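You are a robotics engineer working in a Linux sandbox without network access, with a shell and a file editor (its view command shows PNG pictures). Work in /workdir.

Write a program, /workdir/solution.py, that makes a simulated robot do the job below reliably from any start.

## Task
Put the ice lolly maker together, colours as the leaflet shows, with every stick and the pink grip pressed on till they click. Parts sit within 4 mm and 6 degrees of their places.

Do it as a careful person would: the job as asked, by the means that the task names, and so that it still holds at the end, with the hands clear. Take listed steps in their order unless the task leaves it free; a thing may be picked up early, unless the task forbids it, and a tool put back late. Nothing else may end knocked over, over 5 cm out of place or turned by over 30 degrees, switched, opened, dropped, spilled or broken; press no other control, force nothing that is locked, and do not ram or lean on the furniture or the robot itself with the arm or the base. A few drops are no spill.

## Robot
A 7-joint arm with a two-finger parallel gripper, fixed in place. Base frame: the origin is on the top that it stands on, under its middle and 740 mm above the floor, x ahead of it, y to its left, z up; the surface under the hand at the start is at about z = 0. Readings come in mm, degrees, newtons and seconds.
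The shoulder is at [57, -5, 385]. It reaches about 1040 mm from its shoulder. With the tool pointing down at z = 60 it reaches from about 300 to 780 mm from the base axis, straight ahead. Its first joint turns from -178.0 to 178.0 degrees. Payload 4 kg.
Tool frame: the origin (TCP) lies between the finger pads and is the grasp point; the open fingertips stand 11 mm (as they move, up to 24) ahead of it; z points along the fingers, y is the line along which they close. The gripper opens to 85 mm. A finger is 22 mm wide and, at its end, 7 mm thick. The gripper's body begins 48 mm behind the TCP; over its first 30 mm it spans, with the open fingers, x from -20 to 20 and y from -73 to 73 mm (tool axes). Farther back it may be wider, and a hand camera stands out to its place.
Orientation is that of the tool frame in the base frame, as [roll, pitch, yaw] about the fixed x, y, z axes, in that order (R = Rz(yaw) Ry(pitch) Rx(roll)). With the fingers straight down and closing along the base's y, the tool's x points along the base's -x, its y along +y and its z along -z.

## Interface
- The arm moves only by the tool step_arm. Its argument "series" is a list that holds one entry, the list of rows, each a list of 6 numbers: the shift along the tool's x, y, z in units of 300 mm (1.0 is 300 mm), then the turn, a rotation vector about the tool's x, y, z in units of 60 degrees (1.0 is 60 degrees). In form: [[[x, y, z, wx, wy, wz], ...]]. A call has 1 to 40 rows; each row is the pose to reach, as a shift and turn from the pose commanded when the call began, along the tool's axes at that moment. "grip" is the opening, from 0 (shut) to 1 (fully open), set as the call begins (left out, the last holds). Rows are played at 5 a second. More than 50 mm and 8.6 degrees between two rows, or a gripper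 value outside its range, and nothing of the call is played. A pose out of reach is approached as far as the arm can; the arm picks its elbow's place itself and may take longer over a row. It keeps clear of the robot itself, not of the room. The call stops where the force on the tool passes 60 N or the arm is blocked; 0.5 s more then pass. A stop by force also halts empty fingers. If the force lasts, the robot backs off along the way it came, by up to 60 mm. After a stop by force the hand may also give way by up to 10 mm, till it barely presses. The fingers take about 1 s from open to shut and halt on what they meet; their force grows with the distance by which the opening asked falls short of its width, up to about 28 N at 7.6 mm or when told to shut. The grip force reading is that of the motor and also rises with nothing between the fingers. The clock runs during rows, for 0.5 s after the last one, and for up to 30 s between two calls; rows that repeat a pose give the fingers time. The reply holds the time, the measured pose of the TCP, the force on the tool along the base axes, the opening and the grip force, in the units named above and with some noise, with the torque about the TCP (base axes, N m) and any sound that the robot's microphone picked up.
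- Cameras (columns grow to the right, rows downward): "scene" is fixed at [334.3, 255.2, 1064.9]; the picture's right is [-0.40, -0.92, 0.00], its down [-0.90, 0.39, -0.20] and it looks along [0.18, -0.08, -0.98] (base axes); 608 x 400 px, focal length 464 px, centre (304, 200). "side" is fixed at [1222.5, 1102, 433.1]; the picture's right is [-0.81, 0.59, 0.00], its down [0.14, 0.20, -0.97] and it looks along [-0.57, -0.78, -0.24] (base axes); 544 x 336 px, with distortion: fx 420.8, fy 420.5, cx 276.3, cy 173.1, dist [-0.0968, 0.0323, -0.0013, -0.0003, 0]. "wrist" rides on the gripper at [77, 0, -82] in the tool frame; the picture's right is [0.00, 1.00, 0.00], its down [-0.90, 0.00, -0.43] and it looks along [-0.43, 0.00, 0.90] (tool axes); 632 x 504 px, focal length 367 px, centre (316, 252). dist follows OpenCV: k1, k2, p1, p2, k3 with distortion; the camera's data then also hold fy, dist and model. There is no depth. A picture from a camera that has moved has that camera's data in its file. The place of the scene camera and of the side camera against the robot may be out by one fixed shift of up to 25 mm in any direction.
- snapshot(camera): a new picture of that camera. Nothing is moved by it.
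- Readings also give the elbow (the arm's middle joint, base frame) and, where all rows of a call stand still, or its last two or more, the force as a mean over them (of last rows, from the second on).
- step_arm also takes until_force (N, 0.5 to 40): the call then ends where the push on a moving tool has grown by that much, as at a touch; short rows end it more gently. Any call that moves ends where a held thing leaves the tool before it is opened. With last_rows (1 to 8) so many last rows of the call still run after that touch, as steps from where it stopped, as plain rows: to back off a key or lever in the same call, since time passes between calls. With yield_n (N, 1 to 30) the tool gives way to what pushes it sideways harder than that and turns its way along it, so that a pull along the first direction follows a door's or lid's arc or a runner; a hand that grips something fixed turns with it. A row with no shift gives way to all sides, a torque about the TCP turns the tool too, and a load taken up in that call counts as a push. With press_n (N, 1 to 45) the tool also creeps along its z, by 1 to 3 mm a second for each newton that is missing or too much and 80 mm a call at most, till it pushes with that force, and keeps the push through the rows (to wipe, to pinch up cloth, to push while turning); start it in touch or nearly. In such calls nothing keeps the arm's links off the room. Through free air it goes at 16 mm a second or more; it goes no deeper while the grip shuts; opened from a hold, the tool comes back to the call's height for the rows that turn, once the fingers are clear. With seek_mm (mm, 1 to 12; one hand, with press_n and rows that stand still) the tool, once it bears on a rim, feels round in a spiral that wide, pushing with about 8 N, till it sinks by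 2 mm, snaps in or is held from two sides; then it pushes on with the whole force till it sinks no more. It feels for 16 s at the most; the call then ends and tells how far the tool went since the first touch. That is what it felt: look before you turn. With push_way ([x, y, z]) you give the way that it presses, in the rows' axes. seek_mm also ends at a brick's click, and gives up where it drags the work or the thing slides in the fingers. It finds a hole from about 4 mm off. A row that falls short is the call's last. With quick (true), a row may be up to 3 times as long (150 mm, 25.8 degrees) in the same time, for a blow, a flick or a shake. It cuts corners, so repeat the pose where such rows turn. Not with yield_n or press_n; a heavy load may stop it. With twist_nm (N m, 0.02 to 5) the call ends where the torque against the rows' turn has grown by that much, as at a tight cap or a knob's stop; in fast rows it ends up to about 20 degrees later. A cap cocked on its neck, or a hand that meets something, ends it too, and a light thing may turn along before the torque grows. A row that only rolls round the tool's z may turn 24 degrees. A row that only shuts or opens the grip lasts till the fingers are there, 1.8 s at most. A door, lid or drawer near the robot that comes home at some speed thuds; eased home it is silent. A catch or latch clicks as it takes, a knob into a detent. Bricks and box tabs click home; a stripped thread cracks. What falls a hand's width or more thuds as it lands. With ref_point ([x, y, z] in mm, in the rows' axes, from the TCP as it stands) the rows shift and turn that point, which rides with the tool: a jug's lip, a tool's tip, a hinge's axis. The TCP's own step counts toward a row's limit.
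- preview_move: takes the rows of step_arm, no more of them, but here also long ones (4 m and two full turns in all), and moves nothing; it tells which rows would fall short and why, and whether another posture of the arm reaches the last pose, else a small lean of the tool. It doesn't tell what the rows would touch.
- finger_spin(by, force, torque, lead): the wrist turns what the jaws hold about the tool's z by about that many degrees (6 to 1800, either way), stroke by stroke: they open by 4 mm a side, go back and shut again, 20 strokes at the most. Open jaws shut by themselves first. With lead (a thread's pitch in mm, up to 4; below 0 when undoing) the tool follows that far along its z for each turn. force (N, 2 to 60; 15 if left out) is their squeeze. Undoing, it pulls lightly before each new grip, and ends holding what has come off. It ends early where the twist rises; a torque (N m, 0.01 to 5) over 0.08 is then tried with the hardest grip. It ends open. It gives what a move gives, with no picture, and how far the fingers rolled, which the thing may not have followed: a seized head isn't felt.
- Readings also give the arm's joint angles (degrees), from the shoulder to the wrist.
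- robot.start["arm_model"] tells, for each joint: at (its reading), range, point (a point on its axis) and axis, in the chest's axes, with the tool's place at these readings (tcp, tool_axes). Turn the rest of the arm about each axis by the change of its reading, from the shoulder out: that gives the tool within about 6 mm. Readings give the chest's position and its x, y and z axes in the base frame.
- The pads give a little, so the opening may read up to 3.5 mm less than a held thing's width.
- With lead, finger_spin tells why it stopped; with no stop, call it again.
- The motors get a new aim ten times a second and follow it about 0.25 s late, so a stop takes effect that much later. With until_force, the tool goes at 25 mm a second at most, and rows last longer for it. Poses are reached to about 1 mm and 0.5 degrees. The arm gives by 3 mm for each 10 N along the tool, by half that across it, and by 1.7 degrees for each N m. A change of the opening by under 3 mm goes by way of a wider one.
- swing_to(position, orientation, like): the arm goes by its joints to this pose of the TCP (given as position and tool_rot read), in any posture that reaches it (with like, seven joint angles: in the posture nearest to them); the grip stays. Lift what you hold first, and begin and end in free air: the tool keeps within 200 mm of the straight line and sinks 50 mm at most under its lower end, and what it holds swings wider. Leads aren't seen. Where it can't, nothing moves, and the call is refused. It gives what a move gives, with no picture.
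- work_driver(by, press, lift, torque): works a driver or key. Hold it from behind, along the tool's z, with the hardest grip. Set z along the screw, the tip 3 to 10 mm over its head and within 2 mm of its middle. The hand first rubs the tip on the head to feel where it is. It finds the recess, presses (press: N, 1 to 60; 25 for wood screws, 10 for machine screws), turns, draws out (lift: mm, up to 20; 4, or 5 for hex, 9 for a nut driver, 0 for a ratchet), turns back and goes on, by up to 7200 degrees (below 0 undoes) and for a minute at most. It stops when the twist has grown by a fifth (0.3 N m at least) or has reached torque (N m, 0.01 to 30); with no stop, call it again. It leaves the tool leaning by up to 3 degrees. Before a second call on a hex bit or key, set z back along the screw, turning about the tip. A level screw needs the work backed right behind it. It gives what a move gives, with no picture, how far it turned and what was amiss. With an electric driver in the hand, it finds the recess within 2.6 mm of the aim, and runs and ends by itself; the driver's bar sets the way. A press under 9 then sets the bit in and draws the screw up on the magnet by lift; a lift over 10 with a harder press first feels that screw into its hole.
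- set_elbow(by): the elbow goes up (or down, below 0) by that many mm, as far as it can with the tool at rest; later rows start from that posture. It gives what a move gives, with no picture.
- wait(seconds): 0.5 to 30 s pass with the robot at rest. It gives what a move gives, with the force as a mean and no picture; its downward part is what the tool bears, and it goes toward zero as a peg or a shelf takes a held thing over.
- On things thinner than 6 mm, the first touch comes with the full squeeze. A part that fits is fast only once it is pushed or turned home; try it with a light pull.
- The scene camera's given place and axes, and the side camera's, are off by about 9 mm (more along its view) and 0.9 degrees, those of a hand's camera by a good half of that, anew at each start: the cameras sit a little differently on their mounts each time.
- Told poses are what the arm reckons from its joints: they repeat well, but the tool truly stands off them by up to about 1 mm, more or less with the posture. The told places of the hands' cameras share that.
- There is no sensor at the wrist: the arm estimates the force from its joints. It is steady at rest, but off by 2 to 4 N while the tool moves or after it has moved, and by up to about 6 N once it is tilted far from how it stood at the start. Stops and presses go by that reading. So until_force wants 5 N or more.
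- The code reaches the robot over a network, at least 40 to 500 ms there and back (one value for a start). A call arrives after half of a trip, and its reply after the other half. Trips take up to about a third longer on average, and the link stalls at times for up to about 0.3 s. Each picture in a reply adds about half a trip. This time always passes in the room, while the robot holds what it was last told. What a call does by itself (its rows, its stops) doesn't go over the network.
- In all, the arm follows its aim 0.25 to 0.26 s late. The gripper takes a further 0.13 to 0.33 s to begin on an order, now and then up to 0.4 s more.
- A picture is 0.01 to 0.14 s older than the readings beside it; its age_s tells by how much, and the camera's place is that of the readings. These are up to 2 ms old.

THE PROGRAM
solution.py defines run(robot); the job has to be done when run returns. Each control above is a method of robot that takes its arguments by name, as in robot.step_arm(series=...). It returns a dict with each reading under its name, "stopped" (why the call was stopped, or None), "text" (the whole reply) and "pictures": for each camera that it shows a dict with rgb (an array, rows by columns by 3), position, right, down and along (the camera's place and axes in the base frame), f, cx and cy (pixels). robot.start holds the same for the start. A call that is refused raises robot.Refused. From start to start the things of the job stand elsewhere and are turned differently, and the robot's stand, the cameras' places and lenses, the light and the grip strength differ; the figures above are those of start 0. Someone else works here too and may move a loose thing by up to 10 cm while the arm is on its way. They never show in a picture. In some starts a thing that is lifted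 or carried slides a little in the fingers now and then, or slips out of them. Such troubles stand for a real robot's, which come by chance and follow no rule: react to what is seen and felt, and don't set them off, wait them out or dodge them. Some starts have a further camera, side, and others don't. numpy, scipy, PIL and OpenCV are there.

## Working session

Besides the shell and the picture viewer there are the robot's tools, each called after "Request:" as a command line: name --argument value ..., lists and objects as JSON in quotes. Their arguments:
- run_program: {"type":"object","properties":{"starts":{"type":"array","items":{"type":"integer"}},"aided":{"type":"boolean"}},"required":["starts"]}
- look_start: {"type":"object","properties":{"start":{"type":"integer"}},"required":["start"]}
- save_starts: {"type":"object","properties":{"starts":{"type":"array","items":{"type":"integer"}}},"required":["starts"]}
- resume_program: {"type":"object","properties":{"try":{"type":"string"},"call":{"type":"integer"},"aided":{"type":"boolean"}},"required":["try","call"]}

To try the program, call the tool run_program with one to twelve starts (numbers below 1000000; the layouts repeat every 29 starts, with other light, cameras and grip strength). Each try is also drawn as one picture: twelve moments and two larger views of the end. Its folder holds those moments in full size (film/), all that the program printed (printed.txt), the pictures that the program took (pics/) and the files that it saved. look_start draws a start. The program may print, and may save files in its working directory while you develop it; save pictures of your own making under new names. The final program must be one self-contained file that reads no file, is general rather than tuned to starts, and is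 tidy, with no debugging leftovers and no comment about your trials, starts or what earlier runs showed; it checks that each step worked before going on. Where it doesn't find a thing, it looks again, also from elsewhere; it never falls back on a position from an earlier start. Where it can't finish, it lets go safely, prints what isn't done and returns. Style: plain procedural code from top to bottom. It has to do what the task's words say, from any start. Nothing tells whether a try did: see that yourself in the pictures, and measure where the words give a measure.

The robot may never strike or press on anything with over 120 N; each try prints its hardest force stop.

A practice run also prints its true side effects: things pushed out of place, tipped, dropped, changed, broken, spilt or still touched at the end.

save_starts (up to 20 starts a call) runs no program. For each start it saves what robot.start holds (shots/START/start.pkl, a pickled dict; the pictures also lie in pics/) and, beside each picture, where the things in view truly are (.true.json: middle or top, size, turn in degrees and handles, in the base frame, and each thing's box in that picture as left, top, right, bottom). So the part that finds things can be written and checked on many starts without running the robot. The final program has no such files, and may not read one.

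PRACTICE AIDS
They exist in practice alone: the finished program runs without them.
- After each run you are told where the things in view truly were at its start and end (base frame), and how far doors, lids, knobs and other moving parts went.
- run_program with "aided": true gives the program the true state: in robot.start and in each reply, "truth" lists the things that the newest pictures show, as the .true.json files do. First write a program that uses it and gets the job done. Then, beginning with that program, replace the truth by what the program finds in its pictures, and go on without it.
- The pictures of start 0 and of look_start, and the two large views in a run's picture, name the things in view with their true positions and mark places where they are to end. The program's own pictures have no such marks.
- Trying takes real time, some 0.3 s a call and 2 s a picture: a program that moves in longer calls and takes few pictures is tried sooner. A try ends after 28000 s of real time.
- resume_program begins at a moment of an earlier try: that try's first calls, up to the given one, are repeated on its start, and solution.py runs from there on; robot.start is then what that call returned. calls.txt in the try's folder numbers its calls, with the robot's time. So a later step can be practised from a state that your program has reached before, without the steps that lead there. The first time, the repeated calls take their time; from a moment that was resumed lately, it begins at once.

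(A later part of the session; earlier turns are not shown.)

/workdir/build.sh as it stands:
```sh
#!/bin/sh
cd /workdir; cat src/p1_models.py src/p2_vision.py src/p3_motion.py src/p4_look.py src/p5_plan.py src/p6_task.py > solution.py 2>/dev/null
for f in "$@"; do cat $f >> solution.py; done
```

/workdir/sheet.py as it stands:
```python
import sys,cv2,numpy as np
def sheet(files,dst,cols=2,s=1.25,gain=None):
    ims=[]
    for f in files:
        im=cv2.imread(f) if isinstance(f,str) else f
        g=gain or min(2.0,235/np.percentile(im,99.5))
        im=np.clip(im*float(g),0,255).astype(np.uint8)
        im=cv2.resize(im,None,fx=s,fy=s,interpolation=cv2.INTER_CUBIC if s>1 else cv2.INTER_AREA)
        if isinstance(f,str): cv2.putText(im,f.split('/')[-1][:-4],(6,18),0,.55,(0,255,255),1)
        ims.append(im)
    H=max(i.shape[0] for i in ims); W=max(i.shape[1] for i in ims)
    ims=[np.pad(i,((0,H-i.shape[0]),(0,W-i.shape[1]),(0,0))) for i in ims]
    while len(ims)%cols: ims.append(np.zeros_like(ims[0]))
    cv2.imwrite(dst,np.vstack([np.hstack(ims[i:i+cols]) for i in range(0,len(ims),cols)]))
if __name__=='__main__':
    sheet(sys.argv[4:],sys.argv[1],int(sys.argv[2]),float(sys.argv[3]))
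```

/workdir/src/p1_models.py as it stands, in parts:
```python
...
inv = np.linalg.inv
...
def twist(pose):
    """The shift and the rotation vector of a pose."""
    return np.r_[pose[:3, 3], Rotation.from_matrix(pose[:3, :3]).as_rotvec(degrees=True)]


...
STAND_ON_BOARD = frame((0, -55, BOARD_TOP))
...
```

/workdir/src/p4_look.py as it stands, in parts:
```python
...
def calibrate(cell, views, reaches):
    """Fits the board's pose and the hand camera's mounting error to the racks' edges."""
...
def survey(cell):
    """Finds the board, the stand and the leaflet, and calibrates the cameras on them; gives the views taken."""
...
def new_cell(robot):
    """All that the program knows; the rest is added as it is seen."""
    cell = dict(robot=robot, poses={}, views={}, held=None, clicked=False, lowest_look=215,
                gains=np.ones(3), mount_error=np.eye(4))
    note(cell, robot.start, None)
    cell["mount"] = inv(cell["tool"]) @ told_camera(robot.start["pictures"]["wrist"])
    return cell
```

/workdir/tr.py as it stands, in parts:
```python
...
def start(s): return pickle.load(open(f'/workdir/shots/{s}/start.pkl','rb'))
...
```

```bash
cd /workdir && cat src/p1_models.py
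```

```text
"""Puts the ice lolly maker together in the order and the colours of its leaflet.

Lengths are in mm and angles in degrees. Poses are 4 x 4 matrices in the robot's base frame.
"""
import cv2
import numpy as np
from scipy.spatial.transform import Rotation

inv = np.linalg.inv
norm = np.linalg.norm
UP = np.array([0.0, 0.0, 1.0])


# ---------------------------------------------------------------- poses

def frame(position=(0, 0, 0), turn=(0, 0, 0)):
    """The pose (or poses) with this position and rotation vector."""
    position, turn = np.broadcast_arrays(np.asarray(position, float), np.asarray(turn, float))
    pose = np.zeros(position.shape[:-1] + (4, 4))
    turns = Rotation.from_rotvec(turn.reshape(-1, 3).copy(), degrees=True).as_matrix()
    pose[..., :3, :3] = turns.reshape(position.shape + (3,))
    pose[..., :3, 3] = position
    pose[..., 3, 3] = 1
    return pose


def about(axis, angles):
    return frame(turn=np.multiply.outer(np.asarray(angles, float), np.eye(3)["xyz".index(axis)]))


def twist(pose):
    """The shift and the rotation vector of a pose."""
    return np.r_[pose[:3, 3], Rotation.from_matrix(pose[:3, :3]).as_rotvec(degrees=True)]


def apply(pose, points):
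    return np.asarray(points) @ np.swapaxes(pose[..., :3, :3], -1, -2) + pose[..., None, :3, 3]


def spot(pose, point):
    return pose[..., :3, :3] @ np.asarray(point, float) + pose[..., :3, 3]


def shifted(pose, by):
    pose = pose.copy()
    pose[..., :3, 3] += by
    return pose


def unit(vectors):
    return vectors / np.maximum(norm(vectors, axis=-1, keepdims=True), 1e-9)


def tilt(pose):
    return np.degrees(np.arccos(np.clip(pose[..., 2, 2], -1, 1)))


def grid(*axes):
    return np.stack(np.meshgrid(*axes, indexing="ij"), -1).reshape(-1, len(axes)).astype(float)


# ---------------------------------------------------------------- shapes

def rounded(length, width, radius, z, x=0, y=0):
    """An anticlockwise rectangle with round corners."""
    angles = np.radians(np.add.outer([0, 90, 180, 270], [0, 30, 60, 90])).ravel()
    corners = np.repeat([[1, 1], [-1, 1], [-1, -1], [1, -1]], 4, 0) * [length / 2 - radius, width / 2 - radius]
    ring = corners + radius * np.c_[np.cos(angles), np.sin(angles)] + [x, y]
    return np.c_[ring, np.full(16, z)]


def oval(length, width, z):
    """The anticlockwise superellipse that the moulds and the caps have as their section."""
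    angles = np.radians(np.arange(0, 360, 15))
    ring = np.c_[np.cos(angles), np.sin(angles)]
    ring /= norm(ring, 5, axis=1, keepdims=True)
    return np.c_[ring * [length / 2, width / 2], np.full(len(ring), z)]


def pillow(length, width, low, high, radius, x=0):
    """A block with rounded edges."""
    rings = []
    for angle in np.radians([0, 40, 80]):
        inset, rise = radius * (1 - np.cos(angle)), radius * (1 - np.sin(angle))
        for z in (low + rise, high - rise):
            rings.append(rounded(length - 2 * inset, width - 2 * inset, radius - inset, z, x))
    return np.vstack(rings)


def plate(length, width, radius, z, hole, centres, x=0, y=0):
    """The rims of a plate with holes, each with the material on its left."""
    holes = [rounded(*hole, 2, z, x + dx, y + dy)[::-1] for dx, dy in centres]
    return [rounded(length, width, radius, z, x, y)] + holes


def block(x, y, z):
    """A box from its ranges: its pose and its half sizes."""
    ranges = np.array([x, y, z], float)
    return frame(ranges.mean(1)), np.ptp(ranges, axis=1) / 2


def slab(length, width, low, high, x=0, y=0):
    return block((x - length / 2, x + length / 2), (y - width / 2, y + width / 2), (low, high))


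def placed(pose, boxes):
    return [(pose @ middle, half) for middle, half in boxes]


def corners(box):
    return apply(box[0], grid((-1, 1), (-1, 1), (-1, 1)) * box[1])


def stack(section, length, width, heights, inset=0):
    """Points round a column whose length and width run between two values."""
    shares = np.linspace(0, 1, len(heights))
    rings = [section(np.interp(s, (0, 1), length) - inset, np.interp(s, (0, 1), width) - inset, z)
             for s, z in zip(shares, heights)]
    return np.vstack([ring[::3] for ring in rings])


DECK_HOLES = grid((-66, 0, 66), (-43, 43))
STICK_RACK, STICK_HOLES = (217.5, 10), grid((-42.5, 42.5), (-70, 0, 70))
MOULD_RACK, MOULD_HOLES = (-192.5, 10), grid((-32.5, 32.5), (-80, 0, 80))
BOARD_TOP = 20

# solids: convex pieces that make the outline; rims: edges of flat tops; creases: edges within the outline;
# boxes: what has to be kept clear of; skin: points on the surface; core: a point well inside the outline.
SHAPES = {
    "deck": dict(
        solids=[], rims=plate(214.4, 132.4, 8.4, 4, (45.3, 25.5), DECK_HOLES),
        creases=[rounded(40, 22.2, 3, 26), rounded(30.5, 12.7, 1, 26)],
        boxes=[slab(214, 132, 0, 4), slab(40, 22, 4, 26)],
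        skin=np.vstack([grid(np.linspace(-102, 102, 9), (-62, -22, 0, 22, 62), [2]),
                        grid((-100, -33, 33, 100), (-43, 43), [2]), grid((-18, 18), (-9, 9), [25])]),
        core=(0, 0, 4)),
    "mould": dict(
        solids=[np.vstack([oval(50.1, 27.7, 68), oval(50.1, 27.7, 80)]),
                np.vstack([oval(36, 19.7, 0), oval(44.4, 24.3, 68)])],
        rims=[], creases=[oval(41.2, 22.6, 80)],
        boxes=[slab(50, 28, 68, 80), slab(44, 24, 34, 68), slab(40, 22, 0, 34)],
        skin=np.vstack([stack(oval, (36, 43), (19.7, 23.5), (1, 20, 38, 56)),
                        stack(oval, (50, 50), (28, 28), (68, 79))]),
        core=(0, 0, 55)),
    "stick": dict(
        solids=[np.vstack([oval(52, 28.5, 0), oval(52, 28.5, 4)]), pillow(24.3, 12, 0, 42.2, 4.6),
                np.vstack([oval(40.5, 21.8, 0), oval(38, 20.8, -6)]),
                np.vstack([grid((-6.2, 6.2), (-0.9, 0.9), (-6, -48.4)), grid((-3.1, 3.1), (-0.9, 0.9), [-55])])],
        rims=[], creases=[],
        boxes=[slab(52, 28.5, 0, 4), slab(24, 12, 4, 42), slab(40, 22, -6, 0), slab(12.5, 3, -55, -6)],
        skin=np.vstack([oval(52, 28.5, 2)[::2], grid((-10, 10), (-5, 5), (12, 26, 40)),
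                        grid((-5, 5), [0], (-12, -22, -32, -42)), [[0, 0, -54]]]),
        core=(0, 0, 3)),
    "grip": dict(
        solids=[pillow(72, 18.2, 40.2, 56, 4.9), np.vstack([rounded(40, 22, 2.4, 0), rounded(40, 22, 2.4, 41.4)])],
        rims=[], creases=[],
        boxes=[slab(72, 18, 40, 56), slab(40, 22, 0, 41)],
        skin=np.vstack([grid((-34, -17, 0, 17, 34), (-8, 8), (42, 54)), grid((-19, 0, 19), (-10, 10), (1, 14, 28))]),
        core=(0, 0, 34)),
    "stand": dict(
        solids=[pillow(5, 130, 4, 72, 1.5, -104.5), pillow(5, 130, 4, 72, 1.5, 104.5),
                np.vstack([grid((-15.1, 15.1), (-6.1, 6.1), (5, 118)), grid((-12, 12), (-3.5, 3.5), [124])])],
        rims=[], creases=[],
        boxes=[slab(216, 132, 0, 4), slab(6, 132, 4, 72, -104.5), slab(6, 132, 4, 72, 104.5),
               slab(204, 4, 4, 25, 0, -63.3), slab(30, 12, 4, 124)],
        core=(0, 0, 72)),
    "racks": dict(
        solids=[], creases=[],
        rims=(plate(156.2, 196.1, 5, 80, (41.2, 21.9), STICK_HOLES, *STICK_RACK)
              + plate(116.4, 230.2, 5, 50, (23.6, 41.3), MOULD_HOLES, *MOULD_RACK))),
}

# The drying board with its racks and the frame for the stand, and the bench round it, in the board's frame.
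STAND_ON_BOARD = frame((0, -55, BOARD_TOP))
BOARD = [slab(830, 280, -20, BOARD_TOP), slab(236, 152, BOARD_TOP, 26, 0, -55),
         slab(156, 196, 74, 80, *STICK_RACK), slab(156, 6, 20, 74, 217.5, -85), slab(156, 6, 20, 74, 217.5, 105),
         slab(116, 230, 44, 50, *MOULD_RACK), slab(116, 6, 20, 44, -192.5, -102), slab(116, 6, 20, 44, -192.5, 122)]
BENCH = [block((-2000, 2000), (-2000, 2000), (-200, 0)), block((-2000, 2000), (420, 900), (0, 2000)),
         block((-1200, -570), (-100, 900), (0, 2000))]
BENCH_X, BENCH_Y = (-560, 620), (-400, 330)
LEAFLET_FACE = frame((0, -96, 0), (60, 0, 0))
LEAFLET = placed(LEAFLET_FACE, [block((-213, 213), (-3, 308), (-20, 4))]) + [block((-213, 213), (-40, 100), (0, 70))]

# The robot's foot plate, riser, first link and pole, in the base frame.
ROBOT_FOOT = [block((-92, 121), (-131, 218), (68, 101))]
ROBOT_FOOT += [(about("z", a) @ frame((0, 0, 34)), np.array([122, 33, 34.0])) for a in range(0, 180, 30)]
ROBOT_FOOT += [(frame((60, 0, 270), (0, 0, a)), np.array([48, 21, 170.0])) for a in range(0, 180, 45)]
ROBOT_FOOT += [slab(80, 80, 100, 1500, -57, 174)]

# The leaflet: "from above" with the stand's pink strip in front, and the order of its steps.
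PLAN = {"red": (-66, 43), "orange": (0, 43), "yellow": (66, 43),
        "green": (-66, -43), "blue": (0, -43), "purple": (66, -43)}
STEPS = ["pale deck"] + [c + " mould" for c in PLAN] + [c + " stick" for c in PLAN] + ["pink grip"]


def colour_of(name):
    return name.split()[0]


def kind_of(name):
    return name.split()[1]


def shape_of(name):
    return SHAPES[kind_of(name)]


def seat_of(name):
    """The thing that a part sits on, and the part's place in that thing's frame."""
    if kind_of(name) == "mould":
        return "pale deck", frame((*PLAN[colour_of(name)], -64))
    if kind_of(name) == "stick":
        return colour_of(name) + " mould", frame((0, 0, 80))
    return "white stand", frame((0, 0, 72 if kind_of(name) == "deck" else 98))


def nearest_twin(pose, other):
    """Every part looks the same after half a turn: the one of its two poses that is nearer to the other."""
    return pose if pose[:3, 0] @ other[:3, 0] + pose[:3, 1] @ other[:3, 1] >= 0 else pose @ about("z", 180)


def apart(pose, other, point=(0, 0, 0)):
    """The distance and the angle between two poses of a part."""
    turn = twist(inv(other) @ nearest_twin(pose, other))[3:]
    return norm(spot(pose, point) - spot(other, point)), norm(turn)


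# ---------------------------------------------------------------- the hand

FULL_OPENING = 85
PAD_WIDTH, PAD_LENGTH = 22, 37.5


def fingertip(opening):
    """How far the fingertips stand ahead of the TCP: the fingers swing on links of 57.5 mm."""
    return np.sqrt(57.5 ** 2 - (np.asarray(opening) / 2 - 5.5) ** 2) - 32.8


def finger_joints(opening):
    """y and z of one finger's pad corner, its two knuckles, its elbow and the root of its inner link."""
    pad = np.array([opening / 2, fingertip(opening)])
    swing = np.arcsin(37 / 57.5) - np.arcsin((opening / 2 - 5.5) / 57.5) - 0.12
    elbow = [30.6 + 31.7 * np.cos(swing), -83.5 + 31.7 * np.sin(swing)]
    return pad, pad + [7.5, -44.5], pad + [25.5, -51], np.array(elbow), np.array([13.2, -77.5])


def finger_solids(opening):
    """Convex pieces that cover the fingers in the hand camera's picture, in the tool frame."""
    pad, inner, outer, elbow, root = finger_joints(opening)
    disc = 7.5 * np.c_[np.cos(np.arange(8) * np.pi / 4), np.sin(np.arange(8) * np.pi / 4)]
    sections = [(11, pad + grid((0, 7.5), (0, -PAD_LENGTH))),
                (7.5, pad + [[7, -2], [11, -5], [15, -42], [7, -42]]),
                (20, np.vstack([inner + disc, root + disc])),
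                (14, np.vstack([inner + disc, outer + disc])),
                (14, np.vstack([outer + disc, elbow + disc]))]
    return [np.array([[x, side * y, z] for x in (-half, half) for y, z in section])
            for side in (-1, 1) for half, section in sections]


def hand_balls(opening):
    """Balls (x, y, z, radius) that fill the hand, in the tool frame; the pads' come first."""
    pad, inner, outer, elbow, root = finger_joints(opening)
    pads = [[x, pad[0] + 3.75, pad[1] - z, 3.75] for x in (-7.3, -2.4, 2.4, 7.3) for z in (3.7, 9, 15, 21, 27, 34)]
    pads += [[x, pad[0] + y, pad[1] - 1, 1] for x in (-10, -5, 0, 5, 10) for y in (1, 6.5)]
    links = [[x, pad[0] + 7 + z / 10, pad[1] - z, 4] for x in (-3.5, 3.5) for z in (8, 16, 24, 32)]
    for start, end, across, count in ((inner, root, (-13, 0, 13), 4), (inner, outer, (-7, 7), 3),
                                      (outer, elbow, (-7, 7), 4), (elbow, root, (0,), 3)):
        links += [[x, y, z, 7] for x in across for y, z in np.linspace(start, end, count)]
    body = [[0, y, -70, 20] for y in (-18, 0, 18)] + [[0, 0, z, 39] for z in (-105, -130, -160, -190, -220)]
    body += [[83, 0, -95, 21], [55, 0, -112, 12], [-45, -8, -92, 17], [-45, 8, -92, 17], [-45, 0, -106, 19]]
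    body += [[64, y, -149, 19] for y in (-30, -10, 10, 30)]
    mirror = [1, -1, 1, 1]
    return np.vstack([pads, np.multiply(pads, mirror), links, np.multiply(links, mirror), body])


def clearance(points, radii, boxes, limit=40):
    """For each set of balls, the least distance to the boxes, up to the limit."""
    points = np.asarray(points, np.float32)
    radii = np.broadcast_to(np.asarray(radii, np.float32), points.shape[:-1]).ravel()
    flat = points.reshape(-1, 3)
    least = np.full(len(flat), limit, np.float32)
    if len(flat):
        reach = limit + radii.max()
        columns = np.ascontiguousarray(flat.T)
        for middle, half in boxes:
            extent = abs(middle[:3, :3]) @ half + reach
            near = np.flatnonzero(abs(columns[0] - middle[0, 3]) < extent[0])
            for axis in (2, 1):
                near = near[abs(columns[axis, near] - middle[axis, 3]) < extent[axis]]
            over = abs(middle[:3, :3].T @ (columns[:, near] - middle[:3, 3:])) - half[:, None]
            gap = norm(np.maximum(over, 0), axis=0) + np.minimum(over.max(0), 0) - radii[near]
            least[near] = np.minimum(least[near], gap)
    return least.reshape(points.shape[:-1]).min(-1, initial=limit)


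def hidden(points, eye, boxes):
    """Which of the points a box hides from the eye."""
    if not boxes or not len(points):
        return np.zeros(len(points), bool)
    poses, halves = np.array([b[0] for b in boxes]), np.array([b[1] for b in boxes])[:, None] - 0.8
    start = (points - poses[:, None, :3, 3]) @ poses[:, :3, :3]
    way = (eye - points) @ poses[:, :3, :3] + 1e-9
    first, second = (-halves - start) / way, (halves - start) / way
    enter, leave = np.minimum(first, second).max(2), np.maximum(first, second).min(2)
    return (np.maximum(enter, 0) < np.minimum(leave, 1)).any(0)
```

```bash
cd /workdir && cat src/p2_vision.py
```

```text
# ---------------------------------------------------------------- pictures

LABELS = ["other", "red", "orange", "yellow", "green", "blue", "purple", "pink", "pale",
          "grey", "white", "walnut", "oak", "hand"]
LABEL = {name: number for number, name in enumerate(LABELS)}
PART_LABELS = np.array([0 < number <= LABEL["pale"] for number in range(len(LABELS))])


def label_colours(rgb):
    """The colour class of each pixel of a white-balanced picture."""
    hsv = cv2.cvtColor(cv2.GaussianBlur(rgb, (0, 0), 0.7), cv2.COLOR_RGB2HSV)
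    hue, saturation, value = (hsv[..., 0] + 45) % 360 - 45, hsv[..., 1], hsv[..., 2]
    chroma = saturation * value
    oak = (hue > 31) & (hue < 48) & (saturation > 0.25) & (value > 40)
    light = np.percentile(value[oak], 70) if oak.mean() > 0.03 else 0.75 * np.percentile(value, 97)

    def hues(low, high, least):
        return (hue >= low) & (hue < high) & (saturation > least) & (chroma > 9)

    classes = {
        "walnut": hues(5, 40, 0.2) & (value < 0.75 * light),
        "oak": oak & (value > 0.6 * light),
        "grey": (saturation < 0.2) & (value > 0.35 * light),
        "white": (saturation < 0.09) & (value > 0.85 * light),
        "pale": hues(175, 206, 0.21) & (value > 0.4 * light),
        "pink": hues(-40, -7, 0.25),
        "red": hues(-7, 11, 0.52) | hues(-7, 7, 0.36),
        "orange": hues(11, 33, 0.72) | hues(11, 30, 0.6) & (chroma > 0.42 * light)
        | hues(11, 28, 0.33) & (value > 0.95 * light),
        "yellow": hues(39, 64, 0.68) | hues(43, 64, 0.52),
        "green": hues(85, 145, 0.3),
        "blue": hues(207, 238, 0.42),
        "purple": hues(246, 300, 0.25)}
    labels = np.zeros(rgb.shape[:2], np.uint8)
    for name, mask in classes.items():
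        if PART_LABELS[LABEL[name]]:
            mask = cv2.morphologyEx(mask.astype(np.uint8), cv2.MORPH_OPEN, np.ones((3, 3), np.uint8)) > 0
        labels[mask] = LABEL[name]
    return labels


def told_camera(picture):
    pose = frame(picture["position"])
    axes = np.array([picture["right"], picture["down"], picture["along"]]).T
    pose[:3, :3] = Rotation.from_matrix(axes).as_matrix()
    return pose


def make_view(picture, gains=(1, 1, 1), mount_error=np.eye(4)):
    rgb = picture["rgb"].astype(np.float32) * np.asarray(gains, np.float32)
    told = told_camera(picture)
    return dict(picture=picture, rgb=rgb, labels=label_colours(rgb), told=told, camera=told @ mount_error,
                focal=picture["f"], centre=np.array([picture["cx"], picture["cy"]]) - 0.5)


def project(view, points):
    """The pixels and the depths of points."""
    local = (points - view["camera"][:3, 3]) @ view["camera"][:3, :3]
    depth = np.maximum(local[..., 2], 1)
    return local[..., :2] * (view["focal"] / depth)[..., None] + view["centre"], depth


def unproject(view, pixels, z):
    """The points at height z that the pixels show."""
    rays = np.c_[(pixels - view["centre"]) / view["focal"], np.ones(len(pixels))] @ view["camera"][:3, :3].T
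    eye = view["camera"][:3, 3]
    return eye + rays * ((z - eye[2]) / np.minimum(rays[:, 2], -0.02))[..., None]


def lookup(image, pixels, outside=0):
    column, row = np.rint(pixels[..., 0]).astype(int), np.rint(pixels[..., 1]).astype(int)
    within = (column >= 0) & (column < image.shape[1]) & (row >= 0) & (row < image.shape[0])
    return np.where(within, image[np.where(within, row, 0), np.where(within, column, 0)], outside)


def labels_at(view, pixels):
    """The classes of the pixels; what lies outside the picture counts as hidden by the hand."""
    return lookup(view["labels"], pixels, LABEL["hand"])


def paint(view, solids, grow=0):
    """The mask of the convex solids in the picture."""
    mask = np.zeros(view["labels"].shape, np.uint8)
    for solid in solids:
        pixels, depth = project(view, solid)
        if depth.max() > 20:
            cv2.fillConvexPoly(mask, cv2.convexHull(np.clip(pixels, -3e4, 3e4).round().astype(np.int32)), 1)
    return (cv2.dilate(mask, np.ones((2 * grow + 1,) * 2, np.uint8)) if grow else mask) > 0


def cover_fingers(view, tool, opening):
    view["labels"][paint(view, [apply(tool, solid) for solid in finger_solids(opening)], 3)] = LABEL["hand"]


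# ---------------------------------------------------------------- fitting outlines

def along_ring(view, ring, spacing):
    """Evenly spaced points of a closed line, with its direction there and their pixels."""
    following = np.roll(ring, -1, 0)
    lengths = norm(project(view, following)[0] - project(view, ring)[0], axis=1) + 1e-9
    ends = np.cumsum(lengths)
    marks = np.arange(spacing / 2, min(ends[-1], 4000), spacing)
    side = np.searchsorted(ends, marks)
    ways = following[side] - ring[side]
    points = following[side] - ways * ((ends[side] - marks) / lengths[side])[:, None]
    return points, unit(ways)


def picture_normals(view, points, ways):
    """The pixels of points on a line and the line's normals there, to its right as the camera sees it."""
    pixels = project(view, points)[0]
    tangents = unit(project(view, points + 0.1 * ways)[0] - pixels)
    return pixels, np.c_[-tangents[:, 1], tangents[:, 0]]


def outline(view, shape, pose, blockers, spacing=4, creases=False):
    """Visible points of a shape's edges: place, pixel, outward normal and whether on a crease."""
    eye = view["camera"][:3, 3]
    hulls, found = [], []
    for solid in shape["solids"]:
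        solid = apply(pose, solid)
        pixels, depth = project(view, solid)
        if depth.min() > 15:
            order = cv2.convexHull(pixels.astype(np.float32), clockwise=True, returnPoints=False).ravel()
            hulls.append((solid[order], pixels[order]))
    for number, (ring, _) in enumerate(hulls):
        points, ways = along_ring(view, ring, spacing)
        pixels, normals = picture_normals(view, points, ways)
        free = np.ones(len(points), bool)
        for _, hull in hulls[:number] + hulls[number + 1:]:
            sides = np.roll(hull, -1, 0) - hull
            outward = np.c_[-sides[:, 1], sides[:, 0]]
            free &= ((pixels + 2 * normals) @ outward.T > (hull * outward).sum(1)).any(1)
        found.append(np.c_[points, pixels, normals, np.zeros(len(points))][free])
    if (eye - pose[:3, 3]) @ pose[:3, 2] > 0:
        own = placed(pose, shape.get("boxes", []))
        for crease, rings in ((False, shape["rims"]), (True, shape["creases"] if creases else [])):
            for ring in rings:
                points, ways = along_ring(view, apply(pose, ring), spacing)
                pixels, normals = picture_normals(view, points, ways)
                sight = unit(eye - points)
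                wall_seen = (np.cross(ways, pose[:3, 2]) * sight).sum(1) > 0.03
                keep = (sight @ pose[:3, 2] > 0.25) & ~hidden(points, eye, own) & (creases | ~wall_seen)
                found.append(np.c_[points, pixels, normals, wall_seen | crease][keep])
    edge = np.vstack(found + [np.zeros((0, 8))])
    for offset in (-3, 3):
        edge = edge[labels_at(view, edge[:, 3:5] + offset * edge[:, 5:7]) != LABEL["hand"]]
    edge = edge[~hidden(edge[:, :3], eye, blockers)]
    return edge[:, :3], edge[:, 3:5], edge[:, 5:7], edge[:, 7] > 0


def colour_border(view, pixels, normals, wanted, reach):
    """How far along each normal the wanted colours end, or NaN."""
    steps = np.arange(-np.ceil(reach) - 1, np.ceil(reach) + 2)
    labels = labels_at(view, pixels[:, None] + steps[:, None] * normals[:, None])
    inside = np.isin(labels, wanted)
    ends = inside[:, :-1] & ~inside[:, 1:] & (labels[:, 1:] != LABEL["hand"])
    middles = steps[:-1] + 0.5
    nearest = np.argmin(np.where(ends, abs(middles), np.inf), 1)
    return np.where(ends.any(1), middles[nearest], np.nan)


def sharpest_edge(view, pixels, normals, reach):
    """How far along each normal the picture changes most, or NaN."""
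    steps = np.arange(-reach - 1, reach + 1.1, 0.5)
    where = (pixels[:, None] + steps[:, None] * normals[:, None]).astype(np.float32)
    sideways = (normals[:, None, ::-1] * [1, -1]).astype(np.float32)
    profile = sum(cv2.remap(view["rgb"], where + k * sideways, None, cv2.INTER_CUBIC,
                            borderMode=cv2.BORDER_REPLICATE) for k in (-1, 0, 1)) / 3
    change = norm(profile[:, 2:] - profile[:, :-2], axis=2)
    before, here, after = change[:, :-2], change[:, 1:-1], change[:, 2:]
    steps = steps[2:-2]
    merit = np.where((here >= before) & (here > after) & (here > 5), here / (1 + (steps / reach) ** 2), 0)
    pick = np.arange(len(pixels)), merit.argmax(1)
    fine = 0.25 * (before[pick] - after[pick]) / (before[pick] - 2 * here[pick] + after[pick] - 1e-6)
    return np.where(merit[pick] > 0, steps[pick[1]] + fine, np.nan)


def edge_errors(view, shape, pose, blockers, wanted, reach):
    """Edge points, their distances from the edges seen (pixels) and how these change as the points move."""
    fine = reach <= 3
    points, pixels, normals, crease = outline(view, shape, pose, blockers, 3 if fine else 5, fine)
    if not len(points):
        return points, np.zeros(0), points
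    errors = colour_border(view, pixels, normals, wanted, reach)
    if fine:
        start = np.where(crease | np.isnan(errors), 0, errors / 2)
        errors = start + sharpest_edge(view, pixels + start[:, None] * normals, normals, 2)
    depth = project(view, points)[1]
    slopes = np.c_[normals * view["focal"], -(normals * (pixels - view["centre"])).sum(1)] / depth[:, None]
    seen = ~np.isnan(errors)
    return points[seen], errors[seen], slopes[seen] @ view["camera"][:3, :3].T


def twist_rows(points, slopes, pivot):
    """How the edge errors change with a shift and a turn of the points along the pivot's axes."""
    axes = pivot[:3, :3]
    return np.c_[slopes @ axes, np.radians(np.cross(points - pivot[:3, 3], slopes) @ axes)]


def robust_step(rows, errors, scale, drift, spread):
    """The change that best explains the errors, held back by a prior that has drifted so far."""
    prior = np.diag(1 / np.square(spread))
    step = np.zeros(len(spread))
    for _ in range(4):
        weights = 0.3 / (scale ** 2 + (errors - rows @ step) ** 2)
        step = np.linalg.solve(rows.T * weights @ rows + prior, rows.T * weights @ errors - prior @ drift)
    return step


def fit_pose(views, name, pose, blockers, reaches, spread=(20, 20, 20, 25, 25, 25), pivot=None):
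    """Moves a thing's model onto its edges in the views; spread is the prior along the pivot's axes."""
    shape, wanted = shape_of(name), [LABEL[colour_of(name)]]
    pivot = pose @ frame(shape["core"]) if pivot is None else pivot
    moved = np.eye(4)
    for reach in reaches:
        now = pivot @ moved @ inv(pivot) @ pose
        parts = [edge_errors(view, shape, now, blockers, wanted, reach) for view in views]
        points, errors, slopes = (np.concatenate(column) for column in zip(*parts))
        step = robust_step(twist_rows(points, slopes, pivot @ moved), errors, max(0.5, reach / 4),
                           twist(moved), spread)
        moved = moved @ frame(step[:3], step[3:])
    return pivot @ moved @ inv(pivot) @ pose


def agreement(views, name, pose, blockers, twin_solids=()):
    """The length of a part's outline that the views bear out, and the length that they speak against."""
    own = LABEL[colour_of(name)]
    good = bad = 0
    for view in views:
        points, pixels, normals, _ = outline(view, shape_of(name), pose, blockers)
        if not len(points):
            continue
        lengths = 4 * project(view, points)[1] / view["focal"]
        match = ~np.isnan(colour_border(view, pixels, normals, [own], 1))
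        inner = labels_at(view, pixels - 2 * normals)
        excused = PART_LABELS[inner] & (inner != own)
        if len(twin_solids):
            excused |= (inner == own) & lookup(paint(view, twin_solids, 2), pixels + 2 * normals, False)
        good += lengths[match].sum()
        bad += lengths[~match & ~excused].sum()
    return good, bad
```

```bash
cd /workdir && cat src/p3_motion.py
```

```text
# ---------------------------------------------------------------- the arm

SHOULDER = np.array([60.0, 0.0, 385.0])
UPPER_ARM, FOREARM, HAND = 420.8, 314.3, 309.5
JOINT_LOW = np.array([-175, -126, -175, 2, -175, -117, -175])
JOINT_HIGH = np.array([175, 126, 175, 145, 175, 117, 175])
JOINT_COMFORT = np.array([20, 15, 20, 8, 20, 15, 25])
SWIVELS = np.radians(np.arange(-80, 81, 20))
POINT_DOWN = about("x", 180)


def hand_pose(position, heading, lean=0):
    """The hand pointing down, its camera toward the heading and the fingers leaning that way."""
    return shifted(about("z", heading) @ about("y", np.negative(lean)) @ POINT_DOWN, position)


def ball_joint(turns):
    """Both sets of z-y-z angles of rotation matrices, with the last axis reversed as the arm has it."""
    first = np.arctan2(turns[..., 1, 2], turns[..., 0, 2])
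    last = -np.arctan2(turns[..., 2, 1], -turns[..., 2, 0])
    bend = np.arccos(np.clip(turns[..., 2, 2], -1, 1))
    return np.stack([first, bend, last], -1), np.stack([first + np.pi, -bend, last + np.pi], -1)


def postures(poses):
    """Joint angles for each pose, each swivel of the elbow and each of four branches; NaN beyond reach."""
    wrist = (poses[:, :3, 3] - HAND * poses[:, :3, 2] - SHOULDER)[:, None]
    span = norm(wrist, axis=-1, keepdims=True)
    out = wrist / span
    above = unit(UP - out[..., 2:] * out)
    side = np.cos(SWIVELS)[:, None] * above + np.sin(SWIVELS)[:, None] * np.cross(out, above)
    rise = np.arccos(np.clip((UPPER_ARM ** 2 + span ** 2 - FOREARM ** 2) / (2 * UPPER_ARM * span), -1, 1))
    upper = np.cos(rise) * out + np.sin(rise) * side
    fore = unit(wrist - UPPER_ARM * upper)
    hinge = np.cross(side, out)
    elbow = np.arccos(np.clip((upper * fore).sum(-1, keepdims=True), -1, 1))
    elbow[np.broadcast_to(span > UPPER_ARM + FOREARM - 4, elbow.shape)] = np.nan
    upper_axes = np.stack([np.cross(hinge, upper), hinge, upper], -1)
    fore_axes = np.stack([np.cross(hinge, fore), hinge, fore], -2)
    hand_axes = fore_axes @ (poses[:, None, :3, :3] * [-1, -1, 1])
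    angles = np.stack([np.concatenate([shoulder, elbow, hand * [-1, 1, 1]], -1)
                       for shoulder in ball_joint(upper_axes) for hand in ball_joint(hand_axes)], 2)
    return (np.degrees(angles) + 180) % 360 - 180


def strain(joints):
    """A cost for joints near their ends; infinite past them."""
    room = np.minimum(joints - JOINT_LOW, JOINT_HIGH - joints)
    cost = 6 * np.square(np.maximum(1 - room / JOINT_COMFORT, 0)).sum(-1)
    return np.where((room > JOINT_COMFORT / 5).all(-1), cost, np.inf)


def choose_postures(paths, start=None):
    """For each path of poses, the joints along it in the easiest posture, and that posture's cost."""
    count, length = paths.shape[:2]
    every = postures(paths.reshape(-1, 4, 4)).reshape(count, length, len(SWIVELS), 4, 7)
    every = np.nan_to_num(every, nan=1e3)
    chain, jump = [every[:, 0]], 0
    for index in range(1, length):
        steps = abs(every[:, index, :, None] - chain[-1][:, :, :, None]).max(-1)
        chain.append(np.take_along_axis(every[:, index], steps.argmin(-1)[..., None], 2))
        jump = np.maximum(jump, steps.min(-1))
    chain = np.stack(chain, 3)
    cost = strain(chain).max(-1) + np.where(jump > 45, np.inf, np.maximum(jump - 20, 0) / 5)
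    cost = cost + 1.5 * np.square(SWIVELS)[:, None] + abs(chain[..., 0, 2]) / 120
    if start is not None:
        cost = cost + abs(chain[..., 0, :] - start).max(-1) / 120
    best = cost.reshape(count, -1).argmin(1)
    pick = np.arange(count), best // 4, best % 4
    return chain[pick], cost[pick]


def arm_chain(joints):
    """The places of the elbow and the wrist, and the tool's pose."""
    q = np.moveaxis(joints, -1, 0)
    upper = shifted(about("z", q[0]) @ about("y", q[1]), SHOULDER) @ frame((0, -11.75, 0)) @ about("z", -q[2])
    elbow = upper @ frame((0, 12.8, UPPER_ARM)) @ about("y", q[3])
    wrist = elbow @ about("z", -q[4]) @ frame((0, 0, FOREARM)) @ about("y", q[5])
    return elbow[..., :3, 3], wrist[..., :3, 3], wrist @ about("z", 180 - q[6]) @ frame((0, 0, HAND))


# ---------------------------------------------------------------- moving

class Trouble(Exception):
    """A step didn't go as planned."""


def obstacles(cell, without=()):
    """The boxes of everything that is known, but for the things named."""
    boxes = list(ROBOT_FOOT)
    if "board" in cell:
        boxes += placed(cell["board"], BOARD + BENCH) + placed(cell["leaflet"], LEAFLET)
    else:
        boxes.append(block((-2000, 2000), (-2000, 2000), (-200, 0)))
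    for name, pose in cell["poses"].items():
        if name not in without:
            boxes += placed(pose, shape_of(name)["boxes"])
    return boxes


def note(cell, reply, aim):
    """Keeps the readings of a reply and the pose that the arm is now told to hold."""
    tool = frame(reply["position"])
    tool[:3, :3] = Rotation.from_euler("xyz", reply["tool_rot"], degrees=True).as_matrix()
    short = reply["stopped"] or "out of reach" in reply["text"]
    cell.update(tool=tool, aim=tool if short or aim is None else aim, joints=np.array(reply["joint angles"]),
                opening=reply["opening"], force=np.array(reply.get("mean force", reply["wrist_force"])))
    cell["clicked"] |= any(line.startswith("heard") and ("snap" in line or "click" in line)
                           for line in reply["text"].splitlines())
    return not short


def move(cell, pose, step=45, rest=1, **options):
    """Moves the tool in a straight line; tells whether it got there without a stop."""
    change = twist(inv(cell["aim"]) @ pose)
    count = int(np.clip(np.ceil(max(norm(change[:3]) / step, norm(change[3:]) / 8)), 1, 40 - rest))
    shares = np.r_[np.arange(1, count + 1) / count, np.ones(rest)]
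    rows = np.outer(shares, change / [300, 300, 300, 60, 60, 60])
    return note(cell, cell["robot"].step_arm(series=[rows.tolist()], **options), pose)


def set_fingers(cell, opening):
    move(cell, cell["aim"], rest=0, grip=float(np.clip(opening / FULL_OPENING, 0, 1)))


def hand_and_load(cell):
    """The balls of the hand and of what it holds, in the tool frame."""
    balls = hand_balls(min(cell["opening"], FULL_OPENING))
    if cell["held"]:
        name, pose = cell["held"]
        skin = apply(pose, shape_of(name)["skin"])
        balls = np.vstack([balls, np.c_[skin, np.full(len(skin), 8 if kind_of(name) == "deck" else 3)]])
    return balls


def between(first, last, step):
    return np.linspace(first, last, 2 + int(abs(last - first).max() / step))


def swing_room(cell, first, last, boxes):
    """The least clearance of the hand, its load and the arm as the joints turn evenly."""
    elbow, wrist, tool = arm_chain(between(first, last, 2.5))
    balls = hand_and_load(cell)
    links = np.linspace(elbow, wrist, 5, axis=1)
    return min(clearance(apply(tool, balls[:, :3]), balls[:, 3], boxes).min(),
               clearance(links, 55, boxes[len(ROBOT_FOOT) - 1:]).min())


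def swing(cell, pose, joints, splits=3):
    """Goes to the pose by the joints, in two halves where the robot refuses the whole."""
    orientation = Rotation.from_matrix(pose[:3, :3]).as_euler("xyz", degrees=True)
    try:
        reply = cell["robot"].swing_to(position=pose[:3, 3].tolist(), orientation=orientation.tolist(),
                                       like=joints.tolist())
    except cell["robot"].Refused as refusal:
        if not splits:
            raise Trouble(f"the arm finds no way: {refusal}") from None
        middle = (cell["joints"] + joints) / 2
        swing(cell, arm_chain(middle)[2], middle, splits - 1)
        swing(cell, pose, joints, splits - 1)
        return
    if not note(cell, reply, pose) or norm(cell["tool"][:3, 3] - pose[:3, 3]) > 8:
        cell["aim"] = cell["tool"]
        raise Trouble(f"the arm stopped on its way: {reply['stopped']}")


def exits(cell, pose, joints, boxes):
    """Poses straight above or behind a pose that the hand can slide to, with their joints and distances."""
    found = [(pose, joints, 0)]
    balls = hand_and_load(cell)
    room = min(clearance(apply(pose, balls[:, :3]), balls[:, 3], boxes) - 1, 4)
    for way in (UP, unit(UP - pose[:3, 2])):
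        last = joints
        for distance in (40, 80, 120, 160):
            steps = np.array([shifted(pose, way * (distance - back)) for back in (30, 20, 10, 0)])
            options = np.nan_to_num(postures(steps[-1:]).reshape(-1, 7), nan=1e3)
            cost = abs(options - last).max(1) + strain(options)
            if cost.min() > 35 or clearance(apply(steps, balls[:, :3]), balls[:, 3], boxes).min() < room:
                break
            last = options[cost.argmin()]
            found.append((steps[-1], last, distance))
    return found


def find_route(cell, pose, joints, boxes):
    """Where to slide out to, which postures to swing through, and where to slide in from."""
    def raised(q):
        return np.array([q[0] - 0.5 * q[2], 12, 0, 85, 0, 80, q[6]])

    starts, ends = exits(cell, cell["aim"], cell["joints"], boxes), exits(cell, pose, joints, boxes)
    pairs = sorted(((a, b) for a in starts for b in ends), key=lambda pair: pair[0][2] + pair[1][2])
    rooms = {}

    def room(first, last):
        key = first.tobytes(), last.tobytes()
        if key not in rooms:
            rooms[key] = swing_room(cell, first, last, boxes)
        return rooms[key]

    for margin in (22, 10):
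        for lift_first, lift_last in ((0, 0), (1, 0), (0, 1), (1, 1)):
            vias = [raised(cell["joints"])] * lift_first + [raised(joints)] * lift_last
            for start, end in pairs:
                stops = [start[1]] + vias + [end[1]]
                if all(room(q, q) > margin for q in stops) and all(
                        room(a, b) > margin for a, b in zip(stops, stops[1:])):
                    return start, vias, end
    raise Trouble("no clear way for the arm")


def travel(cell, pose, joints):
    """Takes the hand to a pose through free air."""
    start, vias, end = find_route(cell, pose, joints, obstacles(cell))
    if start[2] and not move(cell, start[0], rest=0):
        raise Trouble("the hand stopped as it rose")
    for via in vias:
        swing(cell, arm_chain(via)[2], via)
    swing(cell, end[0], end[1])
    if end[2] and not move(cell, pose, step=30):
        raise Trouble("the hand stopped as it came down")
```

```bash
cd /workdir && cat src/p4_look.py; cat dv.py tr.py
```

```text
# ---------------------------------------------------------------- looking round

NEUTRAL, WOOD = ("grey", "white"), ("walnut", "oak")


def marks(patches, spacing):
    """Sample points of flat patches, each with a row of scores for the colour classes seen there."""
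    points, scores = [], []
    random = np.random.default_rng(0)
    for pose, x, y, fitting, clashing in patches:
        count = int(np.ceil((x[1] - x[0]) * (y[1] - y[0]) / spacing ** 2))
        points.append(apply(pose, np.c_[random.uniform(*x, count), random.uniform(*y, count), np.zeros(count)]))
        row = [(name in fitting) - (name in clashing) for name in LABELS]
        scores.append(np.tile(row, (count, 1)))
    return np.vstack(points), np.vstack(scores)


def board_marks(spacing):
    def level(z):
        return frame((0, 0, z))

    top = [((-415, 415), (-140, -110)), ((-125, 130), (25, 140)), ((305, 415), (-110, 140)), ((130, 305), (115, 140)),
           ((-135, -115), (-110, 20)), ((115, 135), (-110, 20))]
    round_it = [((-415, 415), (-175, -145)), ((-415, 415), (145, 165)), ((420, 450), (-140, 140)),
                ((-450, -420), (-140, 140))]
    return marks([(level(20), x, y, ["walnut"], NEUTRAL + ("oak",)) for x, y in top]
                 + [(level(0), x, y, ["oak"], ["walnut"]) for x, y in round_it]
                 + [(level(24), (-108, 108), (-115, 11), NEUTRAL + ("pale",), WOOD),
                    (level(50), (-250, -135), (-105, 125), NEUTRAL, WOOD),
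                    (level(80), (140, 295), (-88, 108), NEUTRAL, WOOD),
                    (level(24), (-405, -280), (-70, 110), ["pale"], NEUTRAL)], spacing)


def leaflet_marks():
    inside = [((-210, 210), (0, 25)), ((-210, -185), (25, 200)), ((185, 210), (25, 200))]
    outside = [((-235, -210), (0, 120)), ((210, 235), (0, 120)), ((-235, 235), (-25, 0))]
    return marks([(LEAFLET_FACE, x, y, NEUTRAL, WOOD) for x, y in inside]
                 + [(LEAFLET_FACE, x, y, WOOD, NEUTRAL) for x, y in outside], 11)


def best_match(views, samples, centre, xs, ys, headings):
    """The pose round the centre at which the samples fit the views best, and its mean score."""
    points, scores = samples
    offsets = grid(xs, ys, [0]) @ centre[:3, :3].T
    best = -np.inf, centre
    for heading in headings:
        pose = centre @ about("z", heading)
        places = (apply(pose, points) + offsets[:, None]).astype(np.float32)
        total = sum(scores[np.arange(len(points)), labels_at(view, project(view, places)[0])].mean(1)
                    for view in views)
        if total.max() > best[0]:
            best = total.max(), shifted(pose, offsets[total.argmax()])
    return best[1], best[0]


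def span(reach, step):
    return np.arange(-reach, reach + step / 2, step)


def white_balance(view, board):
    """The gains that make the stand white."""
    points = apply(board @ STAND_ON_BOARD, grid(span(80, 8), span(40, 8), [4]))
    pixels = project(view, points)[0]
    colours = np.stack([lookup(view["picture"]["rgb"][..., k], pixels) for k in range(3)], -1).astype(float)
    plain = (colours.min(1) > np.maximum(0.75 * colours.max(1), 40)) & (colours.max(1) < 250)
    if plain.sum() < 30:
        return np.ones(3)
    white = np.median(colours[plain] / colours[plain].mean(1, keepdims=True), 0)
    return np.array([0.985, 1.005, 1.01]) / white


def snapshot(cell):
    """A view from the hand camera, with the fingers marked in it."""
    picture = cell["robot"].snapshot(camera="wrist")["pictures"]["wrist"]
    return hand_view(cell, picture, cell["opening"])


def hand_view(cell, picture, opening):
    view = make_view(picture, cell["gains"], cell["mount_error"])
    view.update(tool=view["told"] @ inv(cell["mount"]), opening=opening)
    cover_fingers(view, view["tool"], opening)
    return view


def scene_view(cell):
    picture = cell["robot"].snapshot(camera="scene")["pictures"]["scene"]
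    return make_view(picture, cell["scene_gains"], cell["scene_error"])


def viewpoint(cell, point, distance, earlier=(), new_heading=False, things=None):
    """A pose and joints from which the hand camera sees the point well, and unlike the earlier views."""
    choices = grid(np.arange(0, 360, 15), (-20, -5, 10, 25, 40, 55), (distance, distance + 50, distance + 100))
    poses = hand_pose((0, 0, 0), choices[:, 0], choices[:, 1])
    cameras = poses @ cell["mount"]
    sight = cameras[:, :3, :3] @ unit(np.array([0, -0.14, 1]))
    poses = shifted(poses, point - sight * choices[:, 2:] - cameras[:, :3, 3])
    joints, cost = choose_postures(poses[:, None], cell["joints"])
    cost += (choices[:, 2] - distance) / 40 + 6 * (1 + sight[:, 2])
    for view in earlier:
        angle = np.degrees(np.arccos(np.clip(sight @ unit(point - view["camera"][:3, 3]), -1, 1)))
        cost += np.maximum(35 - angle, 0) / 7
        if new_heading:
            cost += 2.5 * np.maximum(poses[:, :3, 1] @ view["tool"][:3, 1] + 0.3, 0)
    balls, boxes = hand_and_load(cell), obstacles(cell)
    cost[clearance(apply(poses, balls[:, :3]), balls[:, 3], boxes) < 32] = np.inf
    cost[poses[:, 2, 3] < cell["lowest_look"]] = np.inf
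    if things is not None:
        blockers = obstacles(cell, things[0])
        for index in np.argsort(cost)[:60]:
            eye = (poses[index] @ cell["mount"])[:3, 3]
            cost[index] += 12 * hidden(things[1], eye, blockers).mean() - 12
    order = [index for index in np.argsort(cost)[:4] if np.isfinite(cost[index])]
    return [(poses[index], joints[index, 0]) for index in order]


def look(cell, point, distance, earlier=(), **options):
    """Goes to where the point can be seen and takes a picture."""
    for pose, joints in viewpoint(cell, point, distance, earlier, **options):
        try:
            travel(cell, pose, joints)
        except Trouble:
            continue
        return snapshot(cell)
    raise Trouble("no place to look from")


def calibrate(cell, views, reaches):
    """Fits the board's pose and the hand camera's mounting error to the racks' edges."""
    spread = np.array([50, 50, 0.5, 0.02, 0.02, 10, 5, 5, 5, 0.6, 0.6, 0.6])
    neutral = [LABEL[name] for name in NEUTRAL]
    blockers = placed(cell["board"] @ STAND_ON_BOARD, SHAPES["stand"]["boxes"])
    for name, pose in cell["poses"].items():
        blockers += placed(pose, shape_of(name)["boxes"])
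    for reach in reaches:
        rows, errors = [], []
        for view in views:
            view["camera"] = view["told"] @ cell["mount_error"]
            points, error, slopes = edge_errors(view, SHAPES["racks"], cell["board"], blockers, neutral, reach)
            rows.append(np.c_[twist_rows(points, slopes, cell["board"]), -twist_rows(points, slopes, view["camera"])])
            errors.append(error)
        rows, errors = np.vstack(rows), np.concatenate(errors)
        drift = np.r_[0, 0, cell["board"][2, 3], twist(inv(level_pose(cell["board"])) @ cell["board"])[3:5], 0,
                      twist(cell["mount_error"])]
        step = robust_step(rows, errors, max(0.5, reach / 4), drift, spread)
        cell["board"] = cell["board"] @ frame(step[:3], step[3:6])
        cell["mount_error"] = cell["mount_error"] @ frame(step[6:9], step[9:])
    for view in views:
        view["camera"] = view["told"] @ cell["mount_error"]
    return np.median(abs(errors)) if len(errors) > 200 else np.inf


def level_pose(pose):
    """The upright pose with the same position and heading."""
    return frame(pose[:3, 3], (0, 0, np.degrees(np.arctan2(pose[1, 0], pose[0, 0]))))


def board_in_scene(picture):
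    """The board's pose as the scene camera has it, how well it fits, and that camera's gains."""
    view = make_view(picture)
    middle = unproject(view, view["centre"][None], 0)[0]
    board, _ = best_match([view], board_marks(36), frame(middle), span(450, 22.5), span(450, 22.5), range(0, 360, 6))
    gains = white_balance(view, board)
    board, score = best_match([make_view(picture, gains)], board_marks(12), board, span(24, 4), span(24, 4), span(6, 1))
    return board, score, gains


def find_leaflet(cell, views):
    samples = leaflet_marks()
    rough, _ = best_match(views, samples, cell["board"] @ frame((-30, 290, 0)), span(220, 20), span(80, 10), span(20, 5))
    cell["leaflet"], _ = best_match(views, samples, rough, span(16, 4), span(10, 2.5), span(4, 1))


def survey(cell):
    """Finds the board, the stand and the leaflet, and calibrates the cameras on them; gives the views taken."""
    picture = cell["robot"].start["pictures"]["scene"]
    board, score, gains = board_in_scene(picture)
    for turn in (-40, 80):
        if score > 0.4:
            break
        aside = np.array([cell["joints"][0] + turn, 0, 0, 95, 0, 80, cell["joints"][6]])
        travel(cell, arm_chain(aside)[2], aside)
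        again = cell["robot"].snapshot(camera="scene")["pictures"]["scene"]
        board, score, gains, picture = max([(board, score, gains, picture), (*board_in_scene(again), again)],
                                           key=lambda found: found[1])
    if score < 0.2:
        raise Trouble("the drying board isn't in sight")
    cell.update(board=board, scene_gains=gains)
    find_leaflet(cell, [make_view(picture, gains)])
    cell["poses"]["white stand"] = board @ STAND_ON_BOARD

    first = look(cell, spot(board, (0, -20, 50)), 370)
    cell["board"], _ = best_match([first], board_marks(10), board, span(60, 4), span(60, 4), span(4, 1))
    cell["gains"] = white_balance(first, cell["board"])
    cell["scene_error"] = inv(told_camera(picture)) @ cell["board"] @ inv(board) @ told_camera(picture)
    cell["leaflet"] = cell["board"] @ inv(board) @ cell["leaflet"]
    cell["poses"].clear()
    views = [hand_view(cell, first["picture"], first["opening"])]
    calibrate(cell, views, (10, 7, 5, 3))
    for x, y, fresh in ((-250, 10, True), (-220, 10, False), (0, 50, False), (250, 10, True), (310, 0, False)):
        point = spot(cell["board"], (x, y, 50))
        views.append(look(cell, point, 310, views[:1] if x == 0 else views[-1:], new_heading=not fresh))
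        calibrate(cell, views, (14, 10, 7, 5, 3))
    if calibrate(cell, views, (4, 3, 2, 2, 2)) > 0.6:
        raise Trouble("the hand camera's pictures don't fit the racks")
    find_leaflet(cell, views + [make_view(picture, gains, cell["scene_error"])])
    cell["poses"]["white stand"] = fit_pose(views, "white stand", cell["board"] @ STAND_ON_BOARD, [], (2, 2, 2),
                                            (1, 1, 0.1, 0.03, 0.03, 0.5))
    cell["lowest_look"] = 0
    return views


def new_cell(robot):
    """All that the program knows; the rest is added as it is seen."""
    cell = dict(robot=robot, poses={}, views={}, held=None, clicked=False, lowest_look=215,
                gains=np.ones(3), mount_error=np.eye(4))
    note(cell, robot.start, None)
    cell["mount"] = inv(cell["tool"]) @ told_camera(robot.start["pictures"]["wrist"])
    return cell
"offline helpers for the solution"
import sys,json,glob,importlib,pickle; sys.path.insert(0,'/workdir')
from solution import *
import solution as S
from sheet import sheet
np.set_printoptions(suppress=True,precision=2,linewidth=200)
def pic(f):
    j=json.load(open(f[:-4]+'.json')); j={k:np.array(v) if isinstance(v,list) else v for k,v in j.items()}; j['rgb']=cv2.imread(f)[:,:,::-1].copy(); return j
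PAL=np.array([(0,0,0),(0,0,255),(0,140,255),(0,255,255),(0,200,0),(255,60,0),(200,0,140),(200,130,255),(255,230,130),(120,120,120),(255,255,255),(20,45,80),(90,150,170),(60,60,0)],np.uint8)
def labim(v): return PAL[v['labels']]
def bgr(v,g=1.5): return np.ascontiguousarray(np.clip(v['rgb'][:,:,::-1]*g,0,255).astype(np.uint8))
def draw(v,items,s=1.25,box=None,g=1.5,blockers=()):
    im=bgr(v,g); x0,y0,x1,y1=box or (0,0,im.shape[1],im.shape[0])
    im=cv2.resize(im[y0:y1,x0:x1],None,fx=s,fy=s,interpolation=cv2.INTER_CUBIC)
    for sh,T in items:
        P,px,n,cr=outline(v,sh,T,list(blockers),3,True)
        for q in px: cv2.circle(im,(int((q[0]+.5-x0)*s*16-8),int((q[1]+.5-y0)*s*16-8)),10,(255,255,0),-1,cv2.LINE_AA,4)
    return im
a=np.radians(25.5); MOUNT=frame((77,0.3,-81.6)); MOUNT[:3,:3]=np.array([[0,1,0],[-np.cos(a),0,-np.sin(a)],[-np.sin(a),0,np.cos(a)]]).T
import json,pickle,numpy as np,os
def truth(s):
    T={}
    for c in ('scene','wrist','side'):
        f=f'/workdir/shots/{s}/pics/000_{c}.true.json'
        if os.path.exists(f):
            for t in json.load(open(f))['things']: T[t['name']]=t
    return T
def start(s): return pickle.load(open(f'/workdir/shots/{s}/start.pkl','rb'))
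RACK={'red lolly mould':(-160,-70),'orange lolly mould':(-224.5,-70),'yellow lolly mould':(-160,91),'green lolly mould':(-225,10),'blue lolly mould':(-225,91),'purple lolly mould':(-160,10)}
def board(s):
    T=truth(s)
    b=T.get('walnut drying board'); st=T.get('white lolly stand')
    if b: return np.array(b['centre'][:2]),b['yaw']
    if st:
        a=np.radians(st['yaw']); return np.array(st['centre'][:2])+54*np.array([-np.sin(a),np.cos(a)]),st['yaw']
    best=None
    for n,p in RACK.items():
        if n not in T: continue
        for y in (T[n]['yaw']+90,T[n]['yaw']-90):
            a=np.radians(y); R=np.array([[np.cos(a),-np.sin(a)],[np.sin(a),np.cos(a)]])
            c=np.array(T[n]['centre'][:2])-R@p
            k=sum(np.linalg.norm(c+R@q-T[m]['centre'][:2])<4 for m,q in RACK.items() if m in T)
            if best is None or k>best[0]: best=(k,c,y)
    return best[1:]
```

```bash
cd /workdir && cat > run_survey.py <<'EOF'


def run(robot):
    import pickle, time
    t0 = time.time()
    cell = new_cell(robot)
    log = []
    orig = robot.snapshot
    try:
        views = survey(cell)
    except Trouble as e:
        print("TROUBLE", e)
        return
    print("mount_error", twist(cell["mount_error"]).round(2), "board", twist(cell["board"]).round(2))
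    print("stand", twist(inv(cell["board"] @ STAND_ON_BOARD) @ cell["poses"]["white stand"]).round(2))
    print("leaflet", twist(inv(cell["board"]) @ cell["leaflet"]).round(1), "gains", cell["gains"].round(3))
    print("cal", calibrate(cell, views, (2,)), "real", round(time.time() - t0, 1), "cpu", round(time.process_time(), 1))
    reply = robot.wait(seconds=0.5)
    print("t", reply["t"])
    keep = {k: v for k, v in cell.items() if k != "robot"}
    pickle.dump(dict(cell=keep, views=[dict(picture=v["picture"], opening=v["opening"]) for v in views],
                     scene=robot.start["pictures"]["scene"]), open("survey.pkl", "wb"))
EOF
./build.sh run_survey.py && python -c "import solution"
```

```text
(no output)
```

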